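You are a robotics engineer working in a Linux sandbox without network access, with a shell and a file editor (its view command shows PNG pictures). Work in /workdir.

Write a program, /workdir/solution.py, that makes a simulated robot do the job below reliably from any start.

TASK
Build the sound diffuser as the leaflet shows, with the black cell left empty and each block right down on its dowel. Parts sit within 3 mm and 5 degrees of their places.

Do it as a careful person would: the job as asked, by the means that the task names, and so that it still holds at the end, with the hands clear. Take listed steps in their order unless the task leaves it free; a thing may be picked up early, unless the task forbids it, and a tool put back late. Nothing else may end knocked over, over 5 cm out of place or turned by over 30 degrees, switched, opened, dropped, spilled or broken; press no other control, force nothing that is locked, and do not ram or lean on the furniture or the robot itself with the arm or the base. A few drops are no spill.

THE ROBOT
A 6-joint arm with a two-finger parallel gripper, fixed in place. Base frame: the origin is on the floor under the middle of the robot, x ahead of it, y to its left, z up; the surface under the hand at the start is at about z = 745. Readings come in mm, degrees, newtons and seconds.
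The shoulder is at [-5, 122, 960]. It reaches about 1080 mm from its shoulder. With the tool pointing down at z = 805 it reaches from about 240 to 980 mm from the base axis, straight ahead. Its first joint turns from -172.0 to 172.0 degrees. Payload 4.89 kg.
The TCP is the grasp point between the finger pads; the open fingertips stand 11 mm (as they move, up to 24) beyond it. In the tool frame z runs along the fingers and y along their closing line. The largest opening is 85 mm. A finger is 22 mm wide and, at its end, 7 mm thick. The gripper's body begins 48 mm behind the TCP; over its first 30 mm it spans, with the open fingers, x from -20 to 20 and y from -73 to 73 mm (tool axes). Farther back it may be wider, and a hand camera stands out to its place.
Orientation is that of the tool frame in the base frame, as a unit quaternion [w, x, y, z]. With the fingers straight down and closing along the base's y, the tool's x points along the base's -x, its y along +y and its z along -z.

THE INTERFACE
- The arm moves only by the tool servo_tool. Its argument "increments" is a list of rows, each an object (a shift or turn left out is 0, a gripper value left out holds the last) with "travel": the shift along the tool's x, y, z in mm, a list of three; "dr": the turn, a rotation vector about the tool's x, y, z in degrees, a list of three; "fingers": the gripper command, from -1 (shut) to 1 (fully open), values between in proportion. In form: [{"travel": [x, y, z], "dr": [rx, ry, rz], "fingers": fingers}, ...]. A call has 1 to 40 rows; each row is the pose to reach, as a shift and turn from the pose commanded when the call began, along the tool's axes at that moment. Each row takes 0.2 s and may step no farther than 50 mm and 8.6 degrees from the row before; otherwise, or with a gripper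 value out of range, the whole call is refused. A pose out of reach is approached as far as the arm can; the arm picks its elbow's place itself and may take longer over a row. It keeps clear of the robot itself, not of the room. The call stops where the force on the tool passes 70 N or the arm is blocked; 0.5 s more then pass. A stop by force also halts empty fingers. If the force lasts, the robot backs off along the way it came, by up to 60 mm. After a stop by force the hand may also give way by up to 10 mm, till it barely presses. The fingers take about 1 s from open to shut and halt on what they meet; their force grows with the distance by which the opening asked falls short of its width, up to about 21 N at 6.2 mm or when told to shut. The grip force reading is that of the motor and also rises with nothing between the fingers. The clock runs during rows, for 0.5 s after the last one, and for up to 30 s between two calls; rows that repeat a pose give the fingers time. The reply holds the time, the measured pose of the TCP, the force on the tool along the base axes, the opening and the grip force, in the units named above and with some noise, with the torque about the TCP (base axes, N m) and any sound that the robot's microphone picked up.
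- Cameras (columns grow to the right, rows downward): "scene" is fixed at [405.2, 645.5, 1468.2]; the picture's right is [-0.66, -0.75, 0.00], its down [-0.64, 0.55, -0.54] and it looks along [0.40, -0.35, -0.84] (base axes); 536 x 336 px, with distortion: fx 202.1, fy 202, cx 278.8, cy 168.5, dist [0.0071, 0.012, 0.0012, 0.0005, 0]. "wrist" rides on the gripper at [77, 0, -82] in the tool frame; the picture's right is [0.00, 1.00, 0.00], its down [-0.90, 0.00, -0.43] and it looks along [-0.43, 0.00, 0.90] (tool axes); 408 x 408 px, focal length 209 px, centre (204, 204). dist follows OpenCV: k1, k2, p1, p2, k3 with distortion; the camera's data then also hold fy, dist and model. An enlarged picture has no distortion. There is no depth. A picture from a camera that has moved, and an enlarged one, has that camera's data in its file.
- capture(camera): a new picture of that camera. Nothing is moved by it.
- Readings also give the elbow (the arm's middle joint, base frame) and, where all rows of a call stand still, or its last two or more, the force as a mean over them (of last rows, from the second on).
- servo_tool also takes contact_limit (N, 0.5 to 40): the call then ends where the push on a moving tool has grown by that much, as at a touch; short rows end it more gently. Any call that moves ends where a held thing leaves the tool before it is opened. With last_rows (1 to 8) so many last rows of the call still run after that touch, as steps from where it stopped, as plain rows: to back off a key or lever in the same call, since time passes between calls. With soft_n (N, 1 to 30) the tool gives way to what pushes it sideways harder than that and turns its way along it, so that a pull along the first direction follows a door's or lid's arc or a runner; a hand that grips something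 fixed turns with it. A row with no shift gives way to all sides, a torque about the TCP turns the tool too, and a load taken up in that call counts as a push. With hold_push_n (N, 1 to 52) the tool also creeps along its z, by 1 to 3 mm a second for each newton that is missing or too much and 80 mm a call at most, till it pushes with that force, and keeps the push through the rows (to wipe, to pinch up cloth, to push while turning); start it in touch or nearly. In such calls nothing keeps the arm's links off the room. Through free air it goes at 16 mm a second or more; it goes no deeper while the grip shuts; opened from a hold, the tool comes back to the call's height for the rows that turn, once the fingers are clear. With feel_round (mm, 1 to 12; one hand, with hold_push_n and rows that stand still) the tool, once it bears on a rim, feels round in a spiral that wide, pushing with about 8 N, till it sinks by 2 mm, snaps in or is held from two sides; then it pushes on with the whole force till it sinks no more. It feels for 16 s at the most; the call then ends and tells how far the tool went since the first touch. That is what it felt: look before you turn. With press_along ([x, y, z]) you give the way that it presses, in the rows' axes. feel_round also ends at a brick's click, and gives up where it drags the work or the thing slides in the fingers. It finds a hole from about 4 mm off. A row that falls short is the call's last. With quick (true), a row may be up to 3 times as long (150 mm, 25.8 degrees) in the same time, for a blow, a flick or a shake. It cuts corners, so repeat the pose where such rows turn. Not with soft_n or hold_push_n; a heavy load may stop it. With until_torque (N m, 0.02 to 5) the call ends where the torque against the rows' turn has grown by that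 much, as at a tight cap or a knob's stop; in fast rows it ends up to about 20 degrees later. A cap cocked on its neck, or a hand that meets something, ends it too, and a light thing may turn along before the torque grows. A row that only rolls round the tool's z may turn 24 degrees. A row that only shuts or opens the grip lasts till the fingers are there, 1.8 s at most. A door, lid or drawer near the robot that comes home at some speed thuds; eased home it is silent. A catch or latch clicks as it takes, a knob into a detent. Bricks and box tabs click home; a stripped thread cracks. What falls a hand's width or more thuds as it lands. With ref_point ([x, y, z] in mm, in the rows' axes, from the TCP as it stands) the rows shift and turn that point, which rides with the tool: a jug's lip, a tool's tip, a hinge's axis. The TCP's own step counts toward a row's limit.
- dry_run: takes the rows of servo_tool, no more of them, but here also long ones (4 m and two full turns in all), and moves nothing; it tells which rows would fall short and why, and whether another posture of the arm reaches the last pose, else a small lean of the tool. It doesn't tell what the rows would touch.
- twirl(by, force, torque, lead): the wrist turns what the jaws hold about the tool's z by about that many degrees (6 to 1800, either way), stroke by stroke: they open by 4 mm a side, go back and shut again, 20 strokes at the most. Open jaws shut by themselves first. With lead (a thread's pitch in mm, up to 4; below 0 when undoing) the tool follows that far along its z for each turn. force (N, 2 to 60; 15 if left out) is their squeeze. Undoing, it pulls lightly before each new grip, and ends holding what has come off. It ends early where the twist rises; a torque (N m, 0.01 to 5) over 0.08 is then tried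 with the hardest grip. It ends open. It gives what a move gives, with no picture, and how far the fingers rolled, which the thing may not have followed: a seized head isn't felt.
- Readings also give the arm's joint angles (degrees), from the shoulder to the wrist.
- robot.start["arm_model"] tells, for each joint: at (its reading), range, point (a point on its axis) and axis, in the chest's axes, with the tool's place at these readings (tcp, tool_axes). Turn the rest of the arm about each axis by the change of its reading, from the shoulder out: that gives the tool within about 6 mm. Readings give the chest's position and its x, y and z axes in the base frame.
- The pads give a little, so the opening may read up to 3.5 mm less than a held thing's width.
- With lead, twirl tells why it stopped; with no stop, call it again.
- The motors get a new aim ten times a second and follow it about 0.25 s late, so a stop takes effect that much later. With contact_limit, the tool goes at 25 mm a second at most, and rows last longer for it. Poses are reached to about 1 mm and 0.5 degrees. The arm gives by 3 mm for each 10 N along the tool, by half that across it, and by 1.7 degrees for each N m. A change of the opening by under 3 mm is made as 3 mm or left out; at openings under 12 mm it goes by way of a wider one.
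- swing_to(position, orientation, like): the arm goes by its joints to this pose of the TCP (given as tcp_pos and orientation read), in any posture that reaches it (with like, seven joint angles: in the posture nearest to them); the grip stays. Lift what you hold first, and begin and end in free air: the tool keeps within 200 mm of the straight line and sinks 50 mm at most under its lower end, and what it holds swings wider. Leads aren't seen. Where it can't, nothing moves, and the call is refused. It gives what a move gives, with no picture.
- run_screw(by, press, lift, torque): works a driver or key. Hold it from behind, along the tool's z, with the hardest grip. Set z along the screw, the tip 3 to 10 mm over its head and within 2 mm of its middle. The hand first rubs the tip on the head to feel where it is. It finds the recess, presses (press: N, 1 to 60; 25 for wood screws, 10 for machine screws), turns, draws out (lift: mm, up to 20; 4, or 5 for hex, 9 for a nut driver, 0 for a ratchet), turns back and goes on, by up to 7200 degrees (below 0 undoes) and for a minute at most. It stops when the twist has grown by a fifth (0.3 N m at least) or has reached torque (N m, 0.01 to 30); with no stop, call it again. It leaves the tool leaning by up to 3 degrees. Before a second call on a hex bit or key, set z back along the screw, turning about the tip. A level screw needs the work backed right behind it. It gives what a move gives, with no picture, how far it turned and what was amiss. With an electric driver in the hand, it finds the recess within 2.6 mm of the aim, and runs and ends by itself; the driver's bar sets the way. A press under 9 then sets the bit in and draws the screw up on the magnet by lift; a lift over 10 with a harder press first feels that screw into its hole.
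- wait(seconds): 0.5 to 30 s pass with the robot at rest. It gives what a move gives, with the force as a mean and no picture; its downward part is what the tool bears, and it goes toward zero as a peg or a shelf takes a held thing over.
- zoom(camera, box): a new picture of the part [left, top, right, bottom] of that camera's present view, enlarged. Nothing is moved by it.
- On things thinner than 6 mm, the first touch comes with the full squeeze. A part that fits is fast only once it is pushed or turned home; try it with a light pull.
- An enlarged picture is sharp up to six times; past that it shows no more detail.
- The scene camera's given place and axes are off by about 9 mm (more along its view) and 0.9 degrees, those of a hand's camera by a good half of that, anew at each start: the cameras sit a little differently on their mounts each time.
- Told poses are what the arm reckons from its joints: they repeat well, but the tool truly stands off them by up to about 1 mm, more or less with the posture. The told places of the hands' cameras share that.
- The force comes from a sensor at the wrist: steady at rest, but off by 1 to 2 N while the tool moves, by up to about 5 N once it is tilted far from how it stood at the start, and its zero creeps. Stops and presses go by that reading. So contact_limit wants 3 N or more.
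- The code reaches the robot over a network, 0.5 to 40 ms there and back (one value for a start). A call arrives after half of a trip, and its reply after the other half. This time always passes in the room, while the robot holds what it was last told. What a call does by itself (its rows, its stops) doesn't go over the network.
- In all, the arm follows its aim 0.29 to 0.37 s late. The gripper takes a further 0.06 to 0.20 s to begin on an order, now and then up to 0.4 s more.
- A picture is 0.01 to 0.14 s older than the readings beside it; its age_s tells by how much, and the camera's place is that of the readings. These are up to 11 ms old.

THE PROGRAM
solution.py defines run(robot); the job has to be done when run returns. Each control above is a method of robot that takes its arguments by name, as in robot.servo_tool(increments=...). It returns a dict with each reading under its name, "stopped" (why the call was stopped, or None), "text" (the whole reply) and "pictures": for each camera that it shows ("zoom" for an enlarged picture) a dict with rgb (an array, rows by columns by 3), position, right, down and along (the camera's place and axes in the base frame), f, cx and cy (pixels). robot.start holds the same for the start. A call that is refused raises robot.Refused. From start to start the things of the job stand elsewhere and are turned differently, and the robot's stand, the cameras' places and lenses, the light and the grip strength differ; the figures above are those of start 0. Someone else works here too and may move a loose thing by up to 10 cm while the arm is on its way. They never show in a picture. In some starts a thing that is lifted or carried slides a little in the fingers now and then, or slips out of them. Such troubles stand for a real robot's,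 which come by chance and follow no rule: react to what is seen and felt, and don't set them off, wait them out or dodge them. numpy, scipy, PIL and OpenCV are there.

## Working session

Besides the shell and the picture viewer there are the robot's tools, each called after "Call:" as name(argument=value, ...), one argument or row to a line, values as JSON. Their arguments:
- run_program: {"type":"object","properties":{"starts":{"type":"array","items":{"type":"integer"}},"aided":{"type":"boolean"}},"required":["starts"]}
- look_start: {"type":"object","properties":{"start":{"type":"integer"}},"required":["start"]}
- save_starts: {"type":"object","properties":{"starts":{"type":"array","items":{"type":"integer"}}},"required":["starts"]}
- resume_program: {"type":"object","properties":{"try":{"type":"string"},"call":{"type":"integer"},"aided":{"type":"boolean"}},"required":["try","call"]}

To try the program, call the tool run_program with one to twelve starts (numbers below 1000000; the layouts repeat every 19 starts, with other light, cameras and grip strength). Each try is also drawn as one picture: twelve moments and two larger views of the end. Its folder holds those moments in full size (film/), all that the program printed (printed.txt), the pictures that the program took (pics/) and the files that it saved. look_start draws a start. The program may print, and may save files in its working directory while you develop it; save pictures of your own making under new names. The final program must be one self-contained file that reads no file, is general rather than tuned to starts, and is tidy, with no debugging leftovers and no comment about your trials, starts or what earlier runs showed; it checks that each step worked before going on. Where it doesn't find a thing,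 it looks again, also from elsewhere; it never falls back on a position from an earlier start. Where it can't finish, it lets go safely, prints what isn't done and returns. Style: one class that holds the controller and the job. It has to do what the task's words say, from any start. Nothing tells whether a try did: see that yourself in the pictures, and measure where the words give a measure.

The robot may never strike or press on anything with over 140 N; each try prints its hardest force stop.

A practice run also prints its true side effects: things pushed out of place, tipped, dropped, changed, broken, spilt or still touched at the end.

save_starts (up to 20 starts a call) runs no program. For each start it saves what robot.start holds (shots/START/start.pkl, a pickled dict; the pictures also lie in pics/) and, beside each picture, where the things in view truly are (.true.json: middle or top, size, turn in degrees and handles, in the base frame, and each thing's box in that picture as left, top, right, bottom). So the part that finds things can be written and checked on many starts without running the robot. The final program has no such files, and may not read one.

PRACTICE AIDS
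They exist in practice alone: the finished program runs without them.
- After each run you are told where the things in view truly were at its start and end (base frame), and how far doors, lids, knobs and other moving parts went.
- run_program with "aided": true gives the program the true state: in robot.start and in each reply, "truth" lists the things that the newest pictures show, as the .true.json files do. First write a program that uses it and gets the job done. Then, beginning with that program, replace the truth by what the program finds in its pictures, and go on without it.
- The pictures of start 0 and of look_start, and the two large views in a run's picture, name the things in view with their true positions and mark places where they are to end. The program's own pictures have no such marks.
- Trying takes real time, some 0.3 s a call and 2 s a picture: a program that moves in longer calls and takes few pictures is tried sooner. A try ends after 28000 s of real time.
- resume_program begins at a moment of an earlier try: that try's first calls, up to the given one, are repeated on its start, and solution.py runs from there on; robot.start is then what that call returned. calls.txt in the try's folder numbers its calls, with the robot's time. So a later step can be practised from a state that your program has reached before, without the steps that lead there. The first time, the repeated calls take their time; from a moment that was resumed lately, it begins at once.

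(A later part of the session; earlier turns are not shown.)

```bash
cd /workdir && wc -l main.py dev/*.py && sed -n 1,420p main.py
```

```text
  1425 main.py
    35 dev/base.py
    24 dev/col.py
    31 dev/colstat.py
    10 dev/cv.py
    28 dev/det.py
    64 dev/geom.py
    18 dev/grid.py
    16 dev/leaf.py
    19 dev/leaf2.py
    33 dev/leaf3.py
  1326 dev/main_v1.py
    11 dev/mont.py
    23 dev/off.py
    12 dev/t1.py
   104 dev/wrap.py
  3179 total
"""Builds the sound diffuser: reads the leaflet's map and sets each block on its dowel.

Lengths are in mm and angles in degrees. A pose is a 4 x 4 matrix in the base frame. A set of
boxes is a pair: their poses, and their half sizes followed by a rounding radius.
"""
import itertools
from types import SimpleNamespace

import cv2
import numpy as np
from scipy.spatial.transform import Rotation

# The blocks, in the order of the leaflet's steps: cream, teal, brown and orange.
NAMES = ('short', 'medium', 'long', 'longest')
LENGTHS = (30.0, 52.0, 74.0, 96.0)
WIDTH = 40.0
BLACK = -1

# The board; heights count from the table.
TABLE = 745.0
PITCH = 41.0
RIM_INNER, RIM_OUTER = 82.5, 94.5
PLATE_TOP, RIM_TOP, DOWEL_TOP = 15.0, 25.0, 29.0
CELLS = list(itertools.product(range(4), repeat=2))

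# The leaflet: its frame is on the table, under the map's middle in the plane of the leaning card.
CARD_RIGHT, CARD_LEFT, CARD_HEIGHT, CARD_LEAN = 85.0, -365.0, 310.0, 30.0
MAP_HEIGHT, MAP_SIZE = 70.5, 103.3

OPEN = 85.0
RELEASE = 49.0
MOST_TILT = 63.0
CEILING = max(LENGTHS) + 20
UP = np.array([0.0, 0.0, 1.0])

# Points on the three faces and nine edges that a cube shows to an eye beyond its corner (1, 1, 1).
FACE_PROBES = np.array([np.roll((1, a, b), axis) for axis in range(3)
                        for a in (-0.65, 0, 0.65) for b in (-0.65, 0, 0.65)])
EDGE_PROBES = np.array([[np.roll((along, a, b), axis) for along in (-0.72, -0.24, 0.24, 0.72)]
                        for axis in range(3) for a, b in ((1, 1), (1, -1), (-1, 1))])


def poses(positions, turns):
    result = np.tile(np.eye(4), (len(positions), 1, 1))
    result[:, :3, :3] = Rotation.from_rotvec(turns, degrees=True).as_matrix()
    result[:, :3, 3] = positions
    return result


def pose(position=(0, 0, 0), turn=(0, 0, 0)):
    result = np.eye(4)
    result[:3, :3] = cv2.Rodrigues(np.radians(np.array(turn, float)))[0]
    result[:3, 3] = position
    return result


def tool_pose(position, heading, lean=0.0):
    """The tool pointing down, its camera facing the heading, its tip leaning that way."""
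    return pose(position, (0, 0, heading)) @ pose(turn=(0, 180 - lean, 0))


def shifted(frame, by):
    return pose(by) @ frame


def nudged(frame, by):
    """The frame shifted by by[:3] and turned about its own origin by by[3:], in base axes."""
    result = pose(turn=by[3:]) @ frame
    result[:3, 3] = frame[:3, 3] + by[:3]
    return result


def difference(goal, frame):
    """The nudge that takes the frame to the goal."""
    turn = Rotation.from_matrix(goal[:3, :3] @ frame[:3, :3].T).as_rotvec(degrees=True)
    return np.r_[goal[:3, 3] - frame[:3, 3], turn]


def transform(frame, points):
    return np.asarray(points, float) @ frame[:3, :3].T + frame[:3, 3]


def bearing(vector):
    return float(np.degrees(np.arctan2(vector[1], vector[0])))


def unit(vectors):
    return vectors / (np.linalg.norm(vectors, axis=-1, keepdims=True) + 1e-9)


def ramp(values, zero, one):
    return np.clip((values - zero) / (one - zero), 0, 1)


def boxes(frame, *spans):
    """Boxes that lie along the frame's axes, each as (x from, x to, y from, y to, z from, z to)."""
    spans = np.array(spans, float).reshape(-1, 3, 2)
    frames = np.tile(frame, (len(spans), 1, 1))
    frames[:, :3, 3] = transform(frame, spans.mean(2))
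    return frames, np.c_[abs(spans[..., 1] - spans[..., 0]) / 2, np.zeros(len(spans))]


def rod(start, end, radius):
    along = unit(end - start)
    side = unit(np.cross(along, np.eye(3)[abs(along).argmin()]))
    frame = np.eye(4)
    frame[:3] = np.c_[along, side, np.cross(along, side), (start + end) / 2]
    return frame[None], np.array([[np.linalg.norm(end - start) / 2, 0, 0, radius]])


def joined(sets):
    sets = [(np.zeros((0, 4, 4)), np.zeros((0, 4)))] + list(sets)
    return np.concatenate([s[0] for s in sets]), np.concatenate([s[1] for s in sets])


def lowest(solid):
    frames, sizes = solid
    return float((frames[:, 2, 3] - (abs(frames[:, 2, :3]) * sizes[:, :3]).sum(1)).min())


def gap(first, second, enough=25.0):
    """The least distance between two sets of boxes, by separating axes; below 0 they overlap."""
    (frames_a, sizes_a), (frames_b, sizes_b) = first, second
    apart = frames_b[None, :, :3, 3] - frames_a[:, None, :3, 3]
    bound_a = np.linalg.norm(sizes_a[:, :3], axis=1) + sizes_a[:, 3]
    bound_b = np.linalg.norm(sizes_b[:, :3], axis=1) + sizes_b[:, 3]
    i, j = np.nonzero(np.linalg.norm(apart, axis=2) - bound_a[:, None] - bound_b < enough)
    if not len(i):
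        return enough
    a, b = frames_a[i, :3, :3], frames_b[j, :3, :3]
    rows_a, rows_b = a.transpose(0, 2, 1), b.transpose(0, 2, 1)
    crossed = np.cross(rows_a[:, :, None], rows_b[:, None]).reshape(-1, 9, 3)
    crossed = np.where(np.linalg.norm(crossed, axis=2, keepdims=True) > 1e-3, unit(crossed),
                       rows_a[:, :1])
    axes = np.concatenate([rows_a, rows_b, crossed], axis=1)
    spaces = (abs(axes @ apart[i, j, :, None]) - abs(axes @ a) @ sizes_a[i, :3, None]
              - abs(axes @ b) @ sizes_b[j, :3, None])
    return float(min(enough, (spaces.max((1, 2)) - sizes_a[i, 3] - sizes_b[j, 3]).min()))


def hits(eye, ways, solid, margin=1.0):
    """How far along each way from the eye the first of the boxes lies, in lengths of that way."""
    frames, sizes = solid
    start = (eye - frames[:, :3, 3])[:, None] @ frames[:, :3, :3]
    ways = ways @ frames[:, :3, :3] + 1e-9
    half = sizes[:, None, :3] + margin
    low, high = (-half - start) / ways, (half - start) / ways
    enter, leave = np.minimum(low, high).max(2), np.maximum(low, high).min(2)
    return np.where((enter < leave) & (enter > 0), enter, np.inf).min(0, initial=np.inf)


def sample(image, pixels):
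    grid = np.asarray(pixels, np.float32).reshape(-1, pixels.shape[-2], 2)
    values = cv2.remap(image, grid, None, cv2.INTER_LINEAR, borderMode=cv2.BORDER_REPLICATE)
    return values.reshape(pixels.shape[:-1] + image.shape[2:])


def half_size(kind):
    return np.array([WIDTH, WIDTH, LENGTHS[kind]]) / 2


def block_box(kind, frame):
    return frame[None], np.r_[half_size(kind), 0][None]


def fingertip(opening):
    """How far the fingertips stand beyond the TCP; they swing on links as they shut."""
    return float(np.sqrt(57.5 ** 2 - (opening / 2 - 5.7) ** 2)) - 33.2


def finger_boxes(tool, opening):
    inner, tip = opening / 2, fingertip(opening)
    spans = [(-20, 20, -73, 73, -103, -48)]
    for side in (-1, 1):
        for wide, near, far, top, bottom in ((11.5, 0, 7.5, 39, 0), (8, 0, 15, 42, 6.5),
                                             (14, -2, 21, 48, 38), (16, -8, 36, 65, 44)):
            spans.append((-wide, wide, side * (inner + near), side * (inner + far),
                          tip - top, tip - bottom))
    return boxes(tool, *spans)


def hand_boxes(tool, opening):
    """The fingers, the gripper's neck, the housing on its back, the camera and its bracket."""
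    return joined([finger_boxes(tool, opening),
                   boxes(tool, (-39, 39, -39, 39, -170, -103), (-57, -32, -19, 19, -131, -86),
                         (64, 107, -20, 20, -124, -76), (38, 70, -10, 10, -135, -108))])


class DiffuserBuilder:
    """The controller and the job."""

    def __init__(self, robot):
        self.robot = robot
        self.note(robot.start)
        self.aim = self.tool.copy()
        self.measure_arm(robot.start)
        self.mount_error = np.eye(4)
        self.tint = None
        self.table = TABLE
        self.board = None
        self.black_cell = None
        self.leaflet = None
        self.card_left = CARD_LEFT
        self.pattern = None
        self.loose = []
        self.placed = {}
        self.held = None
        self.spots = []
        self.dice = np.random.default_rng(0)

    # ---------------------------------------------------------------- the arm

    def note(self, reply):
        w, x, y, z = reply['orientation']
        self.tool = pose(reply['tcp_pos'], Rotation.from_quat([x, y, z, w]).as_rotvec(degrees=True))
        self.opening = float(reply['finger_gap'])

    def measure_arm(self, start):
        """Takes the links' lengths and the camera's mount from the start's readings."""
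        model = start['arm_model']
        chest = np.array(start['chest position'])
        base, shoulder, _, elbow, first, second, third = np.array(model['point']) + chest
        across = np.array(model['axis'][1])
        tool = pose(np.array(model['tcp']) + chest,
                    Rotation.from_matrix(np.array(model['tool_axes']).T).as_rotvec(degrees=True))
        self.arm = SimpleNamespace(
            base=base, aside=(shoulder - base) @ across, offset=(second - base) @ across,
            upper=np.linalg.norm(np.cross(elbow - shoulder, across)),
            fore=np.linalg.norm(np.cross(first - elbow, across)),
            wrist=(third - second) @ unit(np.cross(tool[:3, 2], across)),
            hand=(tool[:3, 3] - second) @ tool[:3, 2])
        self.mount = np.linalg.inv(self.tool) @ self.told_pose(start['pictures']['wrist'])

    def posture(self, tool, least_bend=18.0):
        """The arm's joints for a tool pose, or None where that is out of easy reach."""
        arm = self.arm
        centre = tool[:3, 3] - arm.hand * tool[:3, 2]
        out = centre - arm.base
        radius = np.hypot(out[0], out[1])
        if radius < 2 * abs(arm.offset) or -tool[2, 2] < np.cos(np.radians(MOST_TILT + 18 - least_bend)):
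            return None
        swing = np.arctan2(out[1], out[0]) - np.arcsin(arm.offset / radius)
        ahead = np.array([np.cos(swing), np.sin(swing), 0])
        across = np.array([-ahead[1], ahead[0], 0])
        link = unit(np.cross(tool[:3, 2], across))
        wrist = centre - arm.wrist * link - arm.offset * across
        far, high = (wrist - arm.base) @ ahead, wrist[2] - arm.base[2]
        cosine = (far ** 2 + high ** 2 - arm.upper ** 2 - arm.fore ** 2) / (2 * arm.upper * arm.fore)
        roll = bearing([-link @ tool[:3, 0], link @ tool[:3, 1]])
        if not -0.85 < cosine < np.cos(np.radians(least_bend)) or abs(roll) > 190 - least_bend:
            return None
        bend = np.arccos(cosine)
        lean = np.arctan2(far, high) - np.arctan2(arm.fore * np.sin(bend), arm.upper + arm.fore * cosine)
        elbow = arm.base + arm.upper * (np.sin(lean) * ahead + np.cos(lean) * UP)
        return SimpleNamespace(heading=np.degrees(swing) - roll, roll=roll, elbow=elbow, wrist=wrist,
                               centre=centre, link=link, across=across)

    def arm_boxes(self, tool, joints):
        knuckle = joints.wrist + self.arm.offset * joints.across
        aside = self.arm.aside * joints.across
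        return joined([rod(self.arm.base + aside, joints.elbow + aside, 56),
                       rod(joints.elbow, joints.elbow + aside, 60), rod(joints.elbow, joints.wrist, 48),
                       rod(joints.wrist - 25 * joints.across, knuckle, 44),
                       rod(knuckle - 25 * joints.link, joints.centre, 44),
                       rod(joints.centre - 25 * tool[:3, 2], tool[:3, 3] - 150 * tool[:3, 2], 42)])

    def within_reach(self, tool):
        """The pose, drawn toward the robot as far as is needed to reach it."""
        inward = unit((self.arm.base - tool[:3, 3]) * (1, 1, 0))
        for by in range(0, 400, 10):
            if self.posture(shifted(tool, inward * by)):
                return shifted(tool, inward * by)
        return None

    def servo(self, path, opening=None, touch=None):
        """Runs through the poses, a row each. Tells whether nothing stopped the arm."""
        path = list(path)
        while path:
            rows = []
            for frame in path[:40]:
                step = difference(np.linalg.inv(self.aim) @ frame, np.eye(4))
                if np.linalg.norm(step[3:]) > 160:
                    break
                rows.append({'travel': step[:3].tolist(), 'dr': step[3:].tolist()})
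                if opening is not None:
                    rows[-1]['fingers'] = float(np.clip(2 * opening / OPEN - 1, -1, 1))
            options = {} if touch is None else {'contact_limit': touch}
            reply = self.robot.servo_tool(increments=rows, **options)
            self.note(reply)
            self.track_aim([self.aim] + path[:len(rows)], bool(reply['stopped']))
            if reply['stopped']:
                return False
            path = path[len(rows):]
        return True

    def track_aim(self, path, stopped):
        """Keeps the pose that is commanded, from which the next call's rows count."""
        aim = path[-1]
        if stopped:
            between = [nudged(a, difference(b, a) * share) for a, b in zip(path, path[1:])
                       for share in np.linspace(0, 1, 9)]
            aim = min(between, key=lambda frame: np.linalg.norm(difference(self.tool, frame)))
        error = difference(self.tool, aim)
        near = np.linalg.norm(error[:3]) < 2.0 and np.linalg.norm(error[3:]) < 1.0
        self.aim = nudged(aim, error * (0.25 if near else 1.0))

    def leg(self, start, goal, step=32.0, gentle=True):
        """Poses along a straight line, turning the way that the wrist's range allows."""
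        first, last = self.posture(start, 0), self.posture(goal, 0)
        spin = last.heading - first.heading if first and last else 0.0
        rest = difference(nudged(goal, np.r_[0, 0, 0, 0, 0, -spin]), start)
        turn = np.hypot(abs(spin) + abs(rest[5]), np.linalg.norm(rest[3:5]))
        count = max(np.linalg.norm(rest[:3]) / step, turn / 7.5, 1e-3)
        if gentle:
            rows = np.arange(int(np.ceil(count + 1.2)))
            weights = np.minimum(1, 0.35 * (1 + np.minimum(rows, rows[::-1])))
            weights = np.r_[weights, [0.35] * int(np.ceil(max(0, count - weights.sum()) / 0.35))]
        else:
            weights = np.ones(int(np.ceil(count)))
        return [nudged(nudged(start, rest * share), np.r_[0, 0, 0, 0, 0, spin * share])
                for share in np.cumsum(weights) / weights.sum()]

    def line(self, goal, step=32.0, opening=None, touch=None):
        return self.servo(self.leg(self.aim, goal, step, touch is None), opening, touch)

    def set_fingers(self, opening):
        for _ in range(3):
            self.servo([self.aim], opening)
            if opening == 0 or abs(self.opening - opening) < 3.5:
                break

    # ---------------------------------------------------------------- keeping clear

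    def board_boxes(self):
        spans = [(-RIM_OUTER, RIM_OUTER, -RIM_OUTER, RIM_OUTER, 0, PLATE_TOP)]
        for side in (-1, 1):
            spans.append((side * RIM_INNER, side * RIM_OUTER, -RIM_OUTER, RIM_OUTER, 0, RIM_TOP))
            spans.append((-RIM_OUTER, RIM_OUTER, side * RIM_INNER, side * RIM_OUTER, 0, RIM_TOP))
        for cell in CELLS:
            if cell != self.black_cell and cell not in self.placed:
                x, y = (np.array(cell) - 1.5) * PITCH
                spans.append((x - 4, x + 4, y - 4, y + 4, PLATE_TOP, DOWEL_TOP))
        return boxes(self.board, *spans)

    def placed_boxes(self, but=None):
        return joined(block_box(kind, self.seat(cell, kind))
                      for cell, kind in self.placed.items() if cell != but)

    def loose_boxes(self, but=()):
        return joined(block_box(block.kind, block.pose) for block in self.loose
                      if not any(block is other for other in but))

    def card(self):
        return self.leaflet @ pose(turn=(90 - CARD_LEAN, 0, 0))

    def leaflet_boxes(self, margin=0.0):
        if self.leaflet is None:
            return joined([])
        sides = (self.card_left - margin, CARD_RIGHT + margin)
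        return joined([boxes(self.leaflet, (*sides, 0, 170, 0, 8)),
                       boxes(self.card(), (*sides, 0, CARD_HEIGHT + 2 * margin, -12, margin)),
                       boxes(self.leaflet, (sides[0] + 100, sides[1] - 100, 120, 170, 0, 200))])

    def obstacles(self, but=()):
        if self.board is None:
            return joined([])
        return joined([self.board_boxes(), self.placed_boxes(), self.loose_boxes(but),
                       self.leaflet_boxes(3.0)])

    def seat(self, cell, kind):
        """The pose of a block that is right down in the cell."""
        x, y = (np.array(cell) - 1.5) * PITCH
        return self.board @ pose((x, y, PLATE_TOP + LENGTHS[kind] / 2))

    def moving_boxes(self, tool, opening, load):
        parts = [hand_boxes(tool, opening)]
        if load is not None:
            parts.append(block_box(load.kind, tool @ load.grip))
        return joined(parts)

    def clearance(self, path, opening, obstacles, load=None, least_bend=18.0):
        """The room that the arm, the hand and its load have along the poses."""
        parts, room, last = [], np.inf, None
        for tool in path:
            joints = self.posture(tool, least_bend)
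            if joints is None or (last and abs(joints.roll - last.roll) > 90):
                return -np.inf
            last = joints
            parts += [self.arm_boxes(tool, joints), self.moving_boxes(tool, opening, load)]
            room = min(room, lowest(hand_boxes(tool, opening)) - self.table)
        return min(room, gap(joined(parts), obstacles))

    def route(self, goal, opening):
        """A way to the goal: up, across above everything that is loose, and down."""
        obstacles = self.obstacles()
        ends = (self.aim, goal)
        rooms = [self.clearance([end], opening, obstacles, self.held, 5.0) for end in ends]
        if rooms[1] < 0.5:
            return None
        step = 32.0 if self.held is None else 26.0
        if np.linalg.norm(difference(goal, self.aim) * (1, 1, 0, 1, 1, 1)) < 25:
            direct = self.leg(self.aim, goal, step)
            if self.clearance(direct, opening, obstacles, self.held, 10.0) >= min(*rooms, 4) - 0.5:
                return direct
        ceiling = self.table + (CEILING if self.leaflet is not None else 330)
        floors = [end[2, 3] + max(0, ceiling - lowest(self.moving_boxes(end, opening, self.held)))
                  for end in ends]
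        for wanted in (14.0, 6.0):
            for extra in (0, 20, 50, 100, 160, 230, 300):
                tops = [self.within_reach(shifted(end, UP * (max(floor, min(floors) + extra) - end[2, 3])))
                        for end, floor in zip(ends, floors)]
                if tops[0] is None or tops[1] is None:
                    continue
                for detour in self.detours(*tops):
                    corners = [self.aim, tops[0], *detour, tops[1], goal]
                    legs = [self.leg(a, b, step) if np.linalg.norm(difference(b, a)) > 0.5 else []
                            for a, b in zip(corners, corners[1:])]
                    needs = ([min(rooms[0], 4) - 0.5] + [min(wanted, *rooms) - 0.5] * (len(legs) - 2)
                             + [min(rooms[1], 4) - 0.5])
                    if all(not leg or self.clearance(leg, opening, obstacles, self.held, 10.0) >= need
```

```bash
cd /workdir && sed -n 420,920p main.py
```

```text
                    if all(not leg or self.clearance(leg, opening, obstacles, self.held, 10.0) >= need
                           for leg, need in zip(legs, needs)):
                        return sum(legs, []) or [goal]
        return None

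    def detours(self, start, goal):
        """Ways across: straight, round the robot, or bowed out from the leaflet."""
        yield []
        middle = self.leg(start, goal, 10.0, False)
        middle = middle[len(middle) // 2]
        ways = [unit((middle[:3, 3] - self.arm.base) * (1, 1, 0))]
        if self.leaflet is not None:
            ways.append(-self.leaflet[:3, 1])
        for way in ways:
            corner = self.within_reach(shifted(middle, 110 * way))
            if corner is not None:
                yield [corner]

    def travel(self, goal, opening=None):
        """Goes to the goal, with the given opening if the hand is empty. Tells whether it got there."""
        path = self.route(goal, WIDTH if self.held else max(opening, self.opening))
        if path is None:
            return False
        if not self.servo(path + [goal] * 2, None if self.held else opening):
            return False
        return np.linalg.norm(difference(goal, self.tool)) < 4

    # ---------------------------------------------------------------- pictures

    @staticmethod
    def told_pose(picture):
        axes = np.array([picture['right'], picture['down'], picture['along']]).T
        return pose(picture['position'], Rotation.from_matrix(axes).as_rotvec(degrees=True))

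    def develop(self, picture, on_hand=True):
        """A view: the picture with its camera, and how much each pixel is of each block's colour."""
        rgb = np.asarray(picture['rgb'], np.float32)
        lens = np.array([[picture['f'], 0, picture['cx'] - 0.5],
                         [0, picture.get('fy', picture['f']), picture['cy'] - 0.5], [0, 0, 1]])
        if picture.get('dist') is not None:
            rgb = cv2.undistort(rgb, lens, np.array(picture['dist'], float))
        smooth = cv2.GaussianBlur(rgb, (0, 0), 0.9)
        logs = np.log(smooth + 4)
        tint = self.tint if on_hand and self.tint is not None else self.grey_of(smooth[::3, ::3])
        logs = logs - tint.astype(np.float32)
        red, yellow, light = logs[..., 0] - logs[..., 1], logs[..., 1] - logs[..., 2], logs.mean(2)
        chroma = np.hypot(red, yellow)
        neutral = ramp(chroma, 0.13, 0.07)
        bright = light[(neutral > 0.5) & (light > np.log(70))]
        level = np.median(bright) if len(bright) > 500 else np.log(130)
        tinted = (1 - neutral) * ramp(smooth.max(2), 14, 24)
        teal = tinted * ramp(-red, 0.12, 0.22) * ramp(abs(yellow - 0.2), 0.45, 0.3)
        warm = tinted * ramp(red, -0.2, -0.1) * ramp(yellow, 0.0, 0.05)
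        vivid = ramp(yellow + 0.6 * red + 0.35 * np.maximum(light - 4.4, 0), 0.77, 0.87)
        vivid = cv2.dilate(vivid * warm, np.ones((3, 3)))
        reddish = ramp(red - 0.67 * yellow, 0.01, 0.05)
        cream = np.maximum(warm * (1 - vivid) * (1 - reddish) * ramp(light, 3.2, 3.5),
                           ramp(smooth[..., 1], 238, 248))
        told = self.told_pose(picture)
        tool = self.tool
        return SimpleNamespace(
            told=told, on_hand=on_hand, lens=lens, tool=tool, rgb=cv2.GaussianBlur(rgb, (0, 0), 0.6),
            fingers=finger_boxes(tool, self.opening) if on_hand else joined([]),
            red=red, yellow=yellow, light=light, neutral=neutral, lines={},
            dark=ramp(light - level, -0.35, -0.65) * ramp(chroma, 0.45, 0.3),
            colours=[cream, teal, warm * (1 - vivid) * reddish, warm * vivid])

    @staticmethod
    def grey_of(pixels):
        """The colour cast, as the tint of the commonest near-grey among the pixels."""
        pixels = pixels.reshape(-1, 3)
        logs = np.log(pixels[(pixels.min(1) > 50) & (pixels.max(1) < 235)] + 4)
        tints = logs - logs.mean(1, keepdims=True)
        tint = np.zeros(3)
        for radius in (0.25, 0.15, 0.08, 0.05):
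            near = tints[np.linalg.norm(tints - tint, axis=1) < radius]
            if len(near):
                tint = np.median(near, axis=0)
        return tint

    def look(self, at=None, radius=None):
        """A picture from the hand, enlarged round a point if one is given."""
        if at is None:
            return self.develop(self.robot.capture(camera='wrist')['pictures']['wrist'])
        plain = self.robot.start['pictures']['wrist']
        size = plain['rgb'].shape[0]
        x, y, depth = transform(np.linalg.inv(self.tool @ self.mount @ self.mount_error), at)
        half = float(np.clip(plain['f'] * radius / depth, size / 12, size / 2 - 1))
        u, v = np.clip(np.array([x, y]) * plain['f'] / depth + size / 2, half, size - half).tolist()
        reply = self.robot.zoom(camera='wrist', box=[u - half, v - half, u + half, v + half])
        return self.develop(reply['pictures']['zoom'])

    def camera(self, view):
        return view.told @ self.mount_error if view.on_hand else view.told

    def project(self, view, points):
        """The points' pixels and depths."""
        camera = self.camera(view)
        seen = (points - camera[:3, 3]) @ camera[:3, :3] @ view.lens.T
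        depth = np.maximum(seen[..., 2], 1.0)
        return seen[..., :2] / depth[..., None], depth

    def visible(self, view, points, screens):
        pixels, depth = self.project(view, points)
        inside = (depth > 20) & (pixels > 3).all(1) & (pixels < np.array(view.red.shape[::-1]) - 4).all(1)
        eye = self.camera(view)[:3, 3]
        return inside & (hits(eye, points - eye, joined([view.fingers, screens])) > 1)

    def flatten(self, view, image, height, corner, step, count):
        """The image as it falls on a level plane, on a square grid that begins at the corner."""
        camera = self.camera(view)
        plane = np.c_[(step, 0, 0), (0, step, 0), np.r_[corner, height] - camera[:3, 3]]
        mapping = view.lens @ camera[:3, :3].T @ plane
        flat = cv2.warpPerspective(image, mapping, (count, count),
                                   flags=cv2.INTER_LINEAR | cv2.WARP_INVERSE_MAP)
        index = np.arange(count)
        return flat * (mapping[2, 0] * index + mapping[2, 1] * index[:, None] + mapping[2, 2] > 20)

    def trace(self, view, image, edges, reach):
        """Finds each edge point in the picture, across its edge and within reach of where it should be.

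        A plain image has to fall off toward the edge's outside; in colour any step will do.
        """
        points, along, outward = edges
        pixels, depth = self.project(view, points)
        normals = unit(self.project(view, points + along)[0] - pixels)[:, ::-1] * (1, -1)
        normals *= np.sign(((self.project(view, points + outward)[0] - pixels) * normals).sum(1))[:, None]
        span = max(2.0, reach * view.lens[0, 0] / np.median(depth))
        offsets = np.arange(-np.ceil(2 * span) - 2, np.ceil(2 * span) + 3) / 2
        profile = sample(image, pixels[:, None] + normals[:, None] * offsets[:, None])
        slope = (profile[:, :-4] + profile[:, 1:-3] - profile[:, 3:-1] - profile[:, 4:]) / 3
        offsets = offsets[2:-2]
        slope, least = (np.linalg.norm(slope, axis=2), 3.0) if image.ndim == 3 else (slope, 0.05)
        peaks = (slope[:, 1:-1] >= slope[:, :-2]) & (slope[:, 1:-1] > slope[:, 2:])
        best = (slope[:, 1:-1] * peaks * np.exp(-0.5 * (offsets[1:-1] / span) ** 2)).argmax(1)
        rows = np.arange(len(best))
        before, peak, after = (slope[rows, best + k] for k in range(3))
        found = peaks[rows, best] & (peak > least)
        offset = offsets[best + 1] + 0.25 * (after - before) / np.maximum(2 * peak - before - after, 1e-6)
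        return np.where(found, offset, 0.0), normals, found

    def fit(self, views, frame, outline, spread, stages, calibrate=False):
        """Moves a thing's pose until its edges lie on those in the views.

        outline(view, frame) gives the edges in sight. spread is how far the pose may be off, along and
        about its own axes. A stage is a reach and the function that picks the view's image for it.
        Returns the pose and the share of the edge points that agree with it.
        """
        firm = 1 / np.r_[spread, (8, 8, 8, 1.5, 1.5, 1.5) if calibrate else [1e-6] * 6] ** 2
        total, share = np.zeros(12), 0.0
        for reach, image_of in stages:
            rows, misses, count = [], [], 0
            for view in views:
                edges = outline(view, frame)
                if len(edges[0]) < 4:
                    continue
                offsets, normals, found = self.trace(view, image_of(view), edges, reach)
                camera, points = self.camera(view), edges[0]
                seen = (points - camera[:3, 3]) @ camera[:3, :3]
                pull = np.c_[normals, -(normals * seen[:, :2]).sum(1) / seen[:, 2]]
                pull *= view.lens[0, 0] / seen[:, 2:]
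                own = pull @ camera[:3, :3].T @ frame[:3, :3]
                lever = (points - frame[:3, 3]) @ frame[:3, :3]
                rows.append(np.c_[own, np.radians(np.cross(lever, own)),
                                  -pull, -np.radians(np.cross(seen, pull))][found])
                misses.append(offsets[found])
                count += len(found)
            if not count:
                return frame, 0.0
            rows, misses = np.concatenate(rows), np.concatenate(misses)
            step, left = np.zeros(12), misses
            for _ in range(5):
                scale = max(0.5, 1.5 * np.median(abs(left))) if len(left) else 1.0
                weights = 1 / (1 + (left / scale) ** 2)
                step = np.linalg.solve((rows.T * weights) @ rows + np.diag(firm),
                                       (rows.T * weights) @ misses - firm * total)
                left = misses - rows @ step
            total += step
            frame = frame @ pose(step[:3], step[3:6])
            if calibrate:
                self.mount_error = self.mount_error @ pose(step[6:9], step[9:])
            share = (abs(left) < 1.0).sum() / count
        return frame, share

    def in_sight(self, view, frame, edges, screens):
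        """Those of a thing's edge points that the view shows, in the base frame."""
        points, along, outward = (np.concatenate(part) for part in zip(*edges))
        points = transform(frame, points)
        keep = self.visible(view, points, screens)
        return points[keep], along[keep] @ frame[:3, :3].T, outward[keep] @ frame[:3, :3].T

    @staticmethod
    def edge(middle, along, outward, length, count):
        points = middle + np.linspace(-length / 2, length / 2, count)[:, None] * along
        return points, np.tile(along, (count, 1)), np.tile(outward, (count, 1))

    def vantage(self, target, height, turn=0.0, lean=0.0):
        """A tool pose, so high over the table, that has the target in the clear part of the picture."""
        tool = tool_pose((0, 0, self.table + height), bearing(target - self.arm.base) + turn, lean)
        camera = tool @ self.mount
        ray = camera[:3, :3] @ (0, -0.17, 1)
        hit = camera[:3, 3] + ray * (target[2] - camera[2, 3]) / ray[2]
        return self.within_reach(shifted(tool, target - hit))

    def visit(self, target, height, turn=0.0, lean=0.0):
        goal = self.vantage(target, height, turn, lean)
        return goal is not None and self.travel(goal, OPEN)

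    # ---------------------------------------------------------------- the board

    def spot_board(self, view):
        """The likeliest pose of the empty board, a cream square in a dark rim, and how well it matches."""
        step, corner, count = 5.0, np.array([-1250.0, -1250.0]), 500
        cream, dark = (self.flatten(view, image, self.table + 20, corner, step, count).astype(np.float32)
                       for image in (view.colours[0], view.dark))
        x, y = np.meshgrid(*[np.arange(-32, 33) * step] * 2)
        best = (0.0, None)
        for yaw in range(0, 90, 5):
            cos, sin = np.cos(np.radians(yaw)), np.sin(np.radians(yaw))
            ring = np.maximum(abs(x * cos + y * sin), abs(y * cos - x * sin))
            inner, rim, outer = (np.float32(mask / mask.sum()) for mask in (
                ring < RIM_INNER - 8, (ring > RIM_INNER) & (ring < RIM_OUTER),
                (ring > RIM_OUTER + 10) & (ring < RIM_OUTER + 25)))
            score = (np.maximum(cv2.filter2D(cream, -1, inner - outer), 0)
                     * np.maximum(cv2.filter2D(dark, -1, rim - outer), 0))
            row, column = np.unravel_index(score.argmax(), score.shape)
            if score[row, column] > best[0]:
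                middle = np.r_[corner + step * np.array([column, row]), self.table]
                best = (float(score[row, column]), pose(middle, (0, 0, yaw)))
        return best

    def board_outline(self, view, frame):
        """The edges between the board's black parts and what is lighter beside them."""
        eye = transform(np.linalg.inv(frame), self.camera(view)[:3, 3])
        edges = []
        for out in np.array([(1.0, 0, 0), (0, 1, 0), (-1, 0, 0), (0, -1, 0)]):
            along = np.cross(UP, out)
            inner = PLATE_TOP if eye @ out < RIM_INNER else RIM_TOP
            outer = RIM_TOP if eye @ out < RIM_OUTER else PLATE_TOP
            edges.append(self.edge(out * RIM_INNER + UP * inner, along, out, 150, 30))
            edges.append(self.edge(out * RIM_OUTER + UP * outer, along, -out, 175, 30))
        if self.black_cell is not None:
            middle = np.r_[(np.array(self.black_cell) - 1.5) * PITCH, PLATE_TOP]
            edges = [[part[abs(edge[0] - middle)[:, :2].max(1) > 24] for part in edge] for edge in edges]
            for out in np.array([(1.0, 0, 0), (0, 1, 0), (-1, 0, 0), (0, -1, 0)]):
                if middle @ out < PITCH:
                    edges.append(self.edge(middle + out * WIDTH / 2, np.cross(UP, out), -out, 30, 8))
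        screens = [self.placed_boxes(), self.loose_boxes(), self.leaflet_boxes()]
        if self.held:
            screens.append(block_box(self.held.kind, view.tool @ self.held.grip))
        return self.in_sight(view, frame, edges, joined(screens))

    def fit_board(self, views, frame, spread, reaches, calibrate=False):
        stages = [(reach, lambda view: view.rgb.mean(2) / 60) for reach in reaches]
        return self.fit(views, frame, self.board_outline, spread, stages, calibrate)

    def find_board(self):
        """Finds the board in the first pictures, or by looking round, and looks at it from above."""
        pictures = self.robot.start['pictures']
        guesses = sorted((self.spot_board(self.develop(pictures[name], name == 'wrist'))
                          for name in ('scene', 'wrist')), key=lambda guess: -guess[0])
        targets = [frame[:3, 3] for score, frame in guesses if score > 0.08]
        here = bearing(self.tool[:3, 3] - self.arm.base)
        for turn in sorted(range(-70, 90, 35), key=lambda turn: abs(turn - here)):
            targets.append(transform(pose(turn=(0, 0, turn)), (720, 0, self.table)))
        for target in targets:
            for _ in range(2):
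                if not self.visit(target, 370):
                    break
                view = self.look()
                self.mount = np.linalg.inv(self.tool) @ view.told
                score, frame = self.spot_board(view)
                if score < 0.08:
                    break
                frame, share = self.fit_board([view], frame, (9, 9, 15, 1e-3, 1e-3, 5), (12, 8, 5, 3))
                target = frame[:3, 3]
                if score > 0.3 and share > 0.6 and self.find_black_cell(view, frame):
                    self.board = shifted(frame, UP * (self.table - frame[2, 3]))
                    around = np.array([(x, y, 0) for x in range(-200, 201, 8) for y in range(-200, 201, 8)])
                    around = transform(frame, around)
                    around = around[self.visible(view, around, self.board_boxes())]
                    self.tint = self.grey_of(sample(view.rgb, self.project(view, around)[0]))
                    return True
        return False

    def find_black_cell(self, view, frame):
        patch = np.array([(x, y, PLATE_TOP) for x in (-10, 10) for y in (-10, 10)])
        points = transform(frame, [patch + np.r_[(np.array(cell) - 1.5) * PITCH, 0] for cell in CELLS])
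        if not self.visible(view, points.reshape(-1, 3), joined([])).all():
            return False
        light = sample(view.light, self.project(view, points)[0]).mean(1)
        darkest, second = np.argsort(light)[:2]
        if light[second] - light[darkest] < 0.5:
            return False
        self.black_cell = CELLS[darkest]
        return True

    def calibrate(self):
        """Finds how the camera truly sits on the hand, and the board's place, from views all round."""
        middle = self.board[:3, 3] + UP * PLATE_TOP
        rounds = [(-135, 0, 215), (-90, -18, 240), (-45, 18, 200), (0, -22, 210), (0, 22, 180),
                  (45, 0, 300), (90, 15, 200), (135, -12, 215)]
        if self.posture(self.aim, 0).roll < 0:
            rounds.reverse()
        views = []
        for extra in (0, 70):
            for turn, lean, height in rounds:
                if any(self.visit(middle, height + extra, turn, lean * share) for share in (1, 0)):
                    views.append(self.look(middle, 150))
            if len(views) < 4:
                continue
            frame, share = self.fit_board(views, self.board, (15, 15, 15, 1e-3, 1e-3, 5),
                                          (14, 10, 7, 4, 2, 1.5, 1), calibrate=True)
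            if share > 0.7:
                self.board, self.table = frame, frame[2, 3]
                return True
            self.mount_error = np.eye(4)
        return False

    # ---------------------------------------------------------------- the leaflet

    def spot_map(self, view):
        """Finds the leaflet's map, a dark-framed grid of colours. Returns its corners and its cells."""
        best = None
        blue = view.rgb[..., 2]
        for level in (60, 80, 100, 125, 150, 180):
            for contour in cv2.findContours(np.uint8(blue < level), cv2.RETR_LIST, cv2.CHAIN_APPROX_NONE)[0]:
                area = cv2.contourArea(contour)
                if area < 300:
                    continue
                hull = cv2.convexHull(contour)
                corners = cv2.approxPolyDP(hull, 0.04 * cv2.arcLength(hull, True), True)
                if len(corners) != 4 or not 0.85 < area / cv2.contourArea(corners) < 1.25:
                    continue
                corners = self.sharpen(contour[:, 0].astype(np.float32), corners[:, 0].astype(float))
                reading = None if corners is None else self.read_map(view, corners)
                if reading and (best is None or reading.doubt < best.doubt):
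                    best = reading
        return best

    @staticmethod
    def sharpen(contour, corners):
        """A contour's four corners, clockwise, as the crossings of its straight sides."""
        if cv2.contourArea(corners.astype(np.float32), oriented=True) < 0:
            corners = corners[::-1]
        lines = []
        for start, end in zip(corners, np.roll(corners, -1, 0)):
            length = np.linalg.norm(end - start)
            along = unit(end - start)
            across = np.array([along[1], -along[0]])
            near = (abs((contour - (start + end) / 2) @ along) < 0.4 * length) & (
                abs((contour - start) @ across) < 2 + 0.06 * length)
            if near.sum() < 4:
                return None
            dx, dy, x, y = cv2.fitLine(contour[near], cv2.DIST_HUBER, 0, 0.01, 0.01).ravel()
            x, y = np.array([x, y]) + 0.5 * across
            lines.append((dy, -dx, dx * y - dy * x))
        crossings = np.cross(np.roll(lines, 1, 0), lines)
        return crossings[:, :2] / crossings[:, 2:] if abs(crossings[:, 2]).min() > 0.1 else None

    def read_map(self, view, corners):
        rim = 4 * RIM_OUTER / (2 * PITCH) / 2
        square = np.float32([(-rim, -rim), (rim, -rim), (rim, rim), (-rim, rim)])
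        mapping = cv2.getPerspectiveTransform(square, np.float32(corners))
        patch = np.array(list(itertools.product((-0.2, 0, 0.2), repeat=2)))
        spots = np.array([patch + (column - 1.5, row - 1.5) for row, column in CELLS])
        pixels = cv2.perspectiveTransform(spots, mapping)
        shades = np.stack([sample(image, pixels) for image in (view.red, view.yellow, view.light)], 2)
        red, yellow, light = np.median(shades, axis=1).T
        kinds = np.where(yellow > 0.6, 3, 2)
        kinds[red < 0.1 + 0.45 * yellow] = 0
        kinds[red < -0.15] = 1
        black = (np.hypot(red, yellow) < 0.16) & (light < np.median(light) - 0.2)
        kinds[black] = BLACK
        doubt = float(shades.std(1).mean())
        if black.sum() != 1 or len(set(kinds)) < 4 or doubt > 0.04:
            return None
        reading = SimpleNamespace(view=view, corners=corners, kinds=kinds.reshape(4, 4), doubt=doubt)
        return reading if self.leaflet_pose(reading)[1] < 8 else None

    def leaflet_pose(self, reading):
        """Where the leaflet stands, from its map's corners, and by how much they miss their places."""
        camera = self.camera(reading.view)
        rays = np.c_[reading.corners, np.ones(4)] @ np.linalg.inv(reading.view.lens).T @ camera[:3, :3].T
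        square = np.array([(-1, 1), (1, 1), (1, -1), (-1, -1)]) * MAP_SIZE / 2 + (0, MAP_HEIGHT)
        model = transform(pose(turn=(90 - CARD_LEAN, 0, 0)), np.c_[square, np.zeros(4)])
        options = []
        for first in range(4):
            turned = np.roll(rays, first, 0)
            ends = camera[:3, 3] + turned * ((self.table + model[:, 2] - camera[2, 3]) / turned[:, 2])[:, None]
            seen, known = ((points - points.mean(0)) @ (1, 1j, 0) for points in (ends, model))
            frame = pose(turn=(0, 0, np.angle((seen * known.conj()).sum(), deg=True)))
            frame[:3, 3] = ends.mean(0) - transform(frame, model.mean(0))
            options.append((frame, float(np.linalg.norm(transform(frame, model) - ends, axis=1).mean())))
        return min(options, key=lambda option: option[1])

    def pattern_of(self, reading):
        """The map's cells, turned so that its black cell is the board's."""
        for quarter in range(4):
            kinds = np.rot90(reading.kinds, quarter)
            if kinds[self.black_cell] == BLACK:
                return {cell: int(kinds[cell]) for cell in CELLS if cell != self.black_cell}
        return None

    def find_leaflet(self):
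        """Looks round from above the board until two pictures give the same map. Returns the later."""
        patterns = []
        for height, lean, ahead in ((370, 12, 110), (400, 0, 150), (360, 25, 220)):
            for turn in (0, 60, 130, -60, -130):
                way = transform(pose(turn=(0, 0, bearing(self.board[:3, 3] - self.arm.base) + turn)),
                                (ahead, 0, 0))
                target = self.board[:3, 3] + way
                turn += bearing(self.board[:3, 3] - self.arm.base) - bearing(target - self.arm.base)
                if not self.visit(target, height, turn, lean):
                    continue
                reading = self.spot_map(self.look())
                if reading is None:
                    continue
                patterns.append(self.pattern_of(reading))
                card = self.leaflet_pose(reading)[0] @ pose(turn=(90 - CARD_LEAN, 0, 0))
                reading = self.spot_map(self.look(transform(card, (0, MAP_HEIGHT, 0)), 130))
                if reading is None:
                    continue
                pattern = self.pattern_of(reading)
                if pattern is not None and pattern in patterns:
                    self.pattern, self.leaflet = pattern, self.leaflet_pose(reading)[0]
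                    return reading
                patterns.append(pattern)
        return None

    def measure_card(self, views):
        """Finds the card's left edge, where its white ends."""
        across = np.arange(CARD_LEFT - 20, CARD_LEFT + 60)
        points = transform(self.card(), [[(x, y, 0) for x in across] for y in range(20, 131, 10)])
        edges = []
        for view in views:
            seen = self.visible(view, points.reshape(-1, 3), self.loose_boxes()).reshape(points.shape[:2])
            sight = unit(self.camera(view)[:3, 3] - points[0, 0]) @ self.card()[:3, 2]
            if seen.all(1).sum() >= 4 and sight > 0.3:
                profile = np.median(sample(view.light, self.project(view, points[seen.all(1)])[0]), axis=0)
                rise = np.convolve(profile, np.repeat((0.2, -0.2), 5), 'valid')
                if rise.max() > 0.15:
                    edges.append(across[rise.argmax()] + 4.5)
        if edges:
            self.card_left = min(edges) - 1

    # ---------------------------------------------------------------- seeing blocks

    def cover(self, view, but=(), but_cell=None):
        """For every second pixel, the depth of the nearest known thing and the colours it may have."""
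        size = np.array(view.light.shape) // 2
        cover = SimpleNamespace(view=view, depth=np.full(size, np.inf), colours=np.zeros((*size, 4), bool))
        self.paint(cover, joined([view.fingers, self.leaflet_boxes(2.0)]), range(4))
        self.paint(cover, self.board_boxes(), [0])
        for cell, kind in self.placed.items():
            if cell != but_cell:
                self.paint(cover, block_box(kind, self.seat(cell, kind)), [kind])
        for block in self.loose:
            if not any(block is other for other in but):
                self.paint(cover, block_box(block.kind, block.pose), [block.kind])
        return cover

    def paint(self, cover, solid, kinds):
        view = cover.view
        camera = self.camera(view)
        to_way = np.linalg.inv(view.lens).T @ camera[:3, :3].T
        signs = np.array(list(itertools.product((-1, 1), repeat=3)))
        for frame, size in zip(*solid):
            pixels = self.project(view, transform(frame, signs * (size[:3] + 1.5)))[0]
            low, high = np.clip([pixels.min(0) / 2, pixels.max(0) / 2 + 2], 0, cover.depth.shape[::-1]).astype(int)
            part = np.s_[low[1]:high[1], low[0]:high[0]]
            rows, columns = 2 * np.mgrid[part] + 0.5
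            ways = np.stack([columns, rows, np.ones_like(rows)], 2).reshape(-1, 3) @ to_way
            depth = hits(camera[:3, 3], ways, (frame[None], size[None]), 1.5).reshape(rows.shape)
            cover.colours[part][depth < cover.depth[part] - 5] = False
            cover.colours[part][np.isfinite(depth) & (depth < cover.depth[part] + 5)] |= np.isin(range(4), kinds)
            cover.depth[part] = np.minimum(cover.depth[part], depth)

    @staticmethod
    def lines(view, blur):
        """For each of eight directions, how near each pixel is to an edge that runs that way."""
        if not view.lines:
            image = cv2.GaussianBlur(np.log(view.rgb + 20), (0, 0), 0.8)
            dx, dy = (cv2.Sobel(image, cv2.CV_32F, *order) / 8 for order in ((1, 0), (0, 1)))
            thin = cv2.Canny(np.int16(dx * 1e4), np.int16(dy * 1e4), 50, 80, L2gradient=True) / 255
            tensor = [cv2.GaussianBlur(part.sum(2), (0, 0), 1.2) for part in (dy * dy - dx * dx, -2 * dx * dy)]
            strength = np.hypot(*tensor) + 1e-9
            weight = thin * ramp(np.sqrt(strength), 0.006, 0.022)
            view.lines[0] = np.float32([
                weight * ramp((tensor[0] * np.cos(angle) + tensor[1] * np.sin(angle)) / strength, 0.55, 0.87)
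                for angle in np.arange(8) * np.pi / 4])
        if blur not in view.lines:
            view.lines[blur] = np.minimum(1, [cv2.GaussianBlur(image, (0, 0), blur) * blur * 2.9
                                              for image in view.lines[0]])
        return view.lines[blur]

    def rate(self, cover, frames, kind, slack):
        """How well a view bears out a block at each of the poses, give or take the slack.

        seen is the share of the block in sight. Of that, colour is the share that has the block's
        colour and edges the share of its edges that show; spill is where the colour runs on outside.
```

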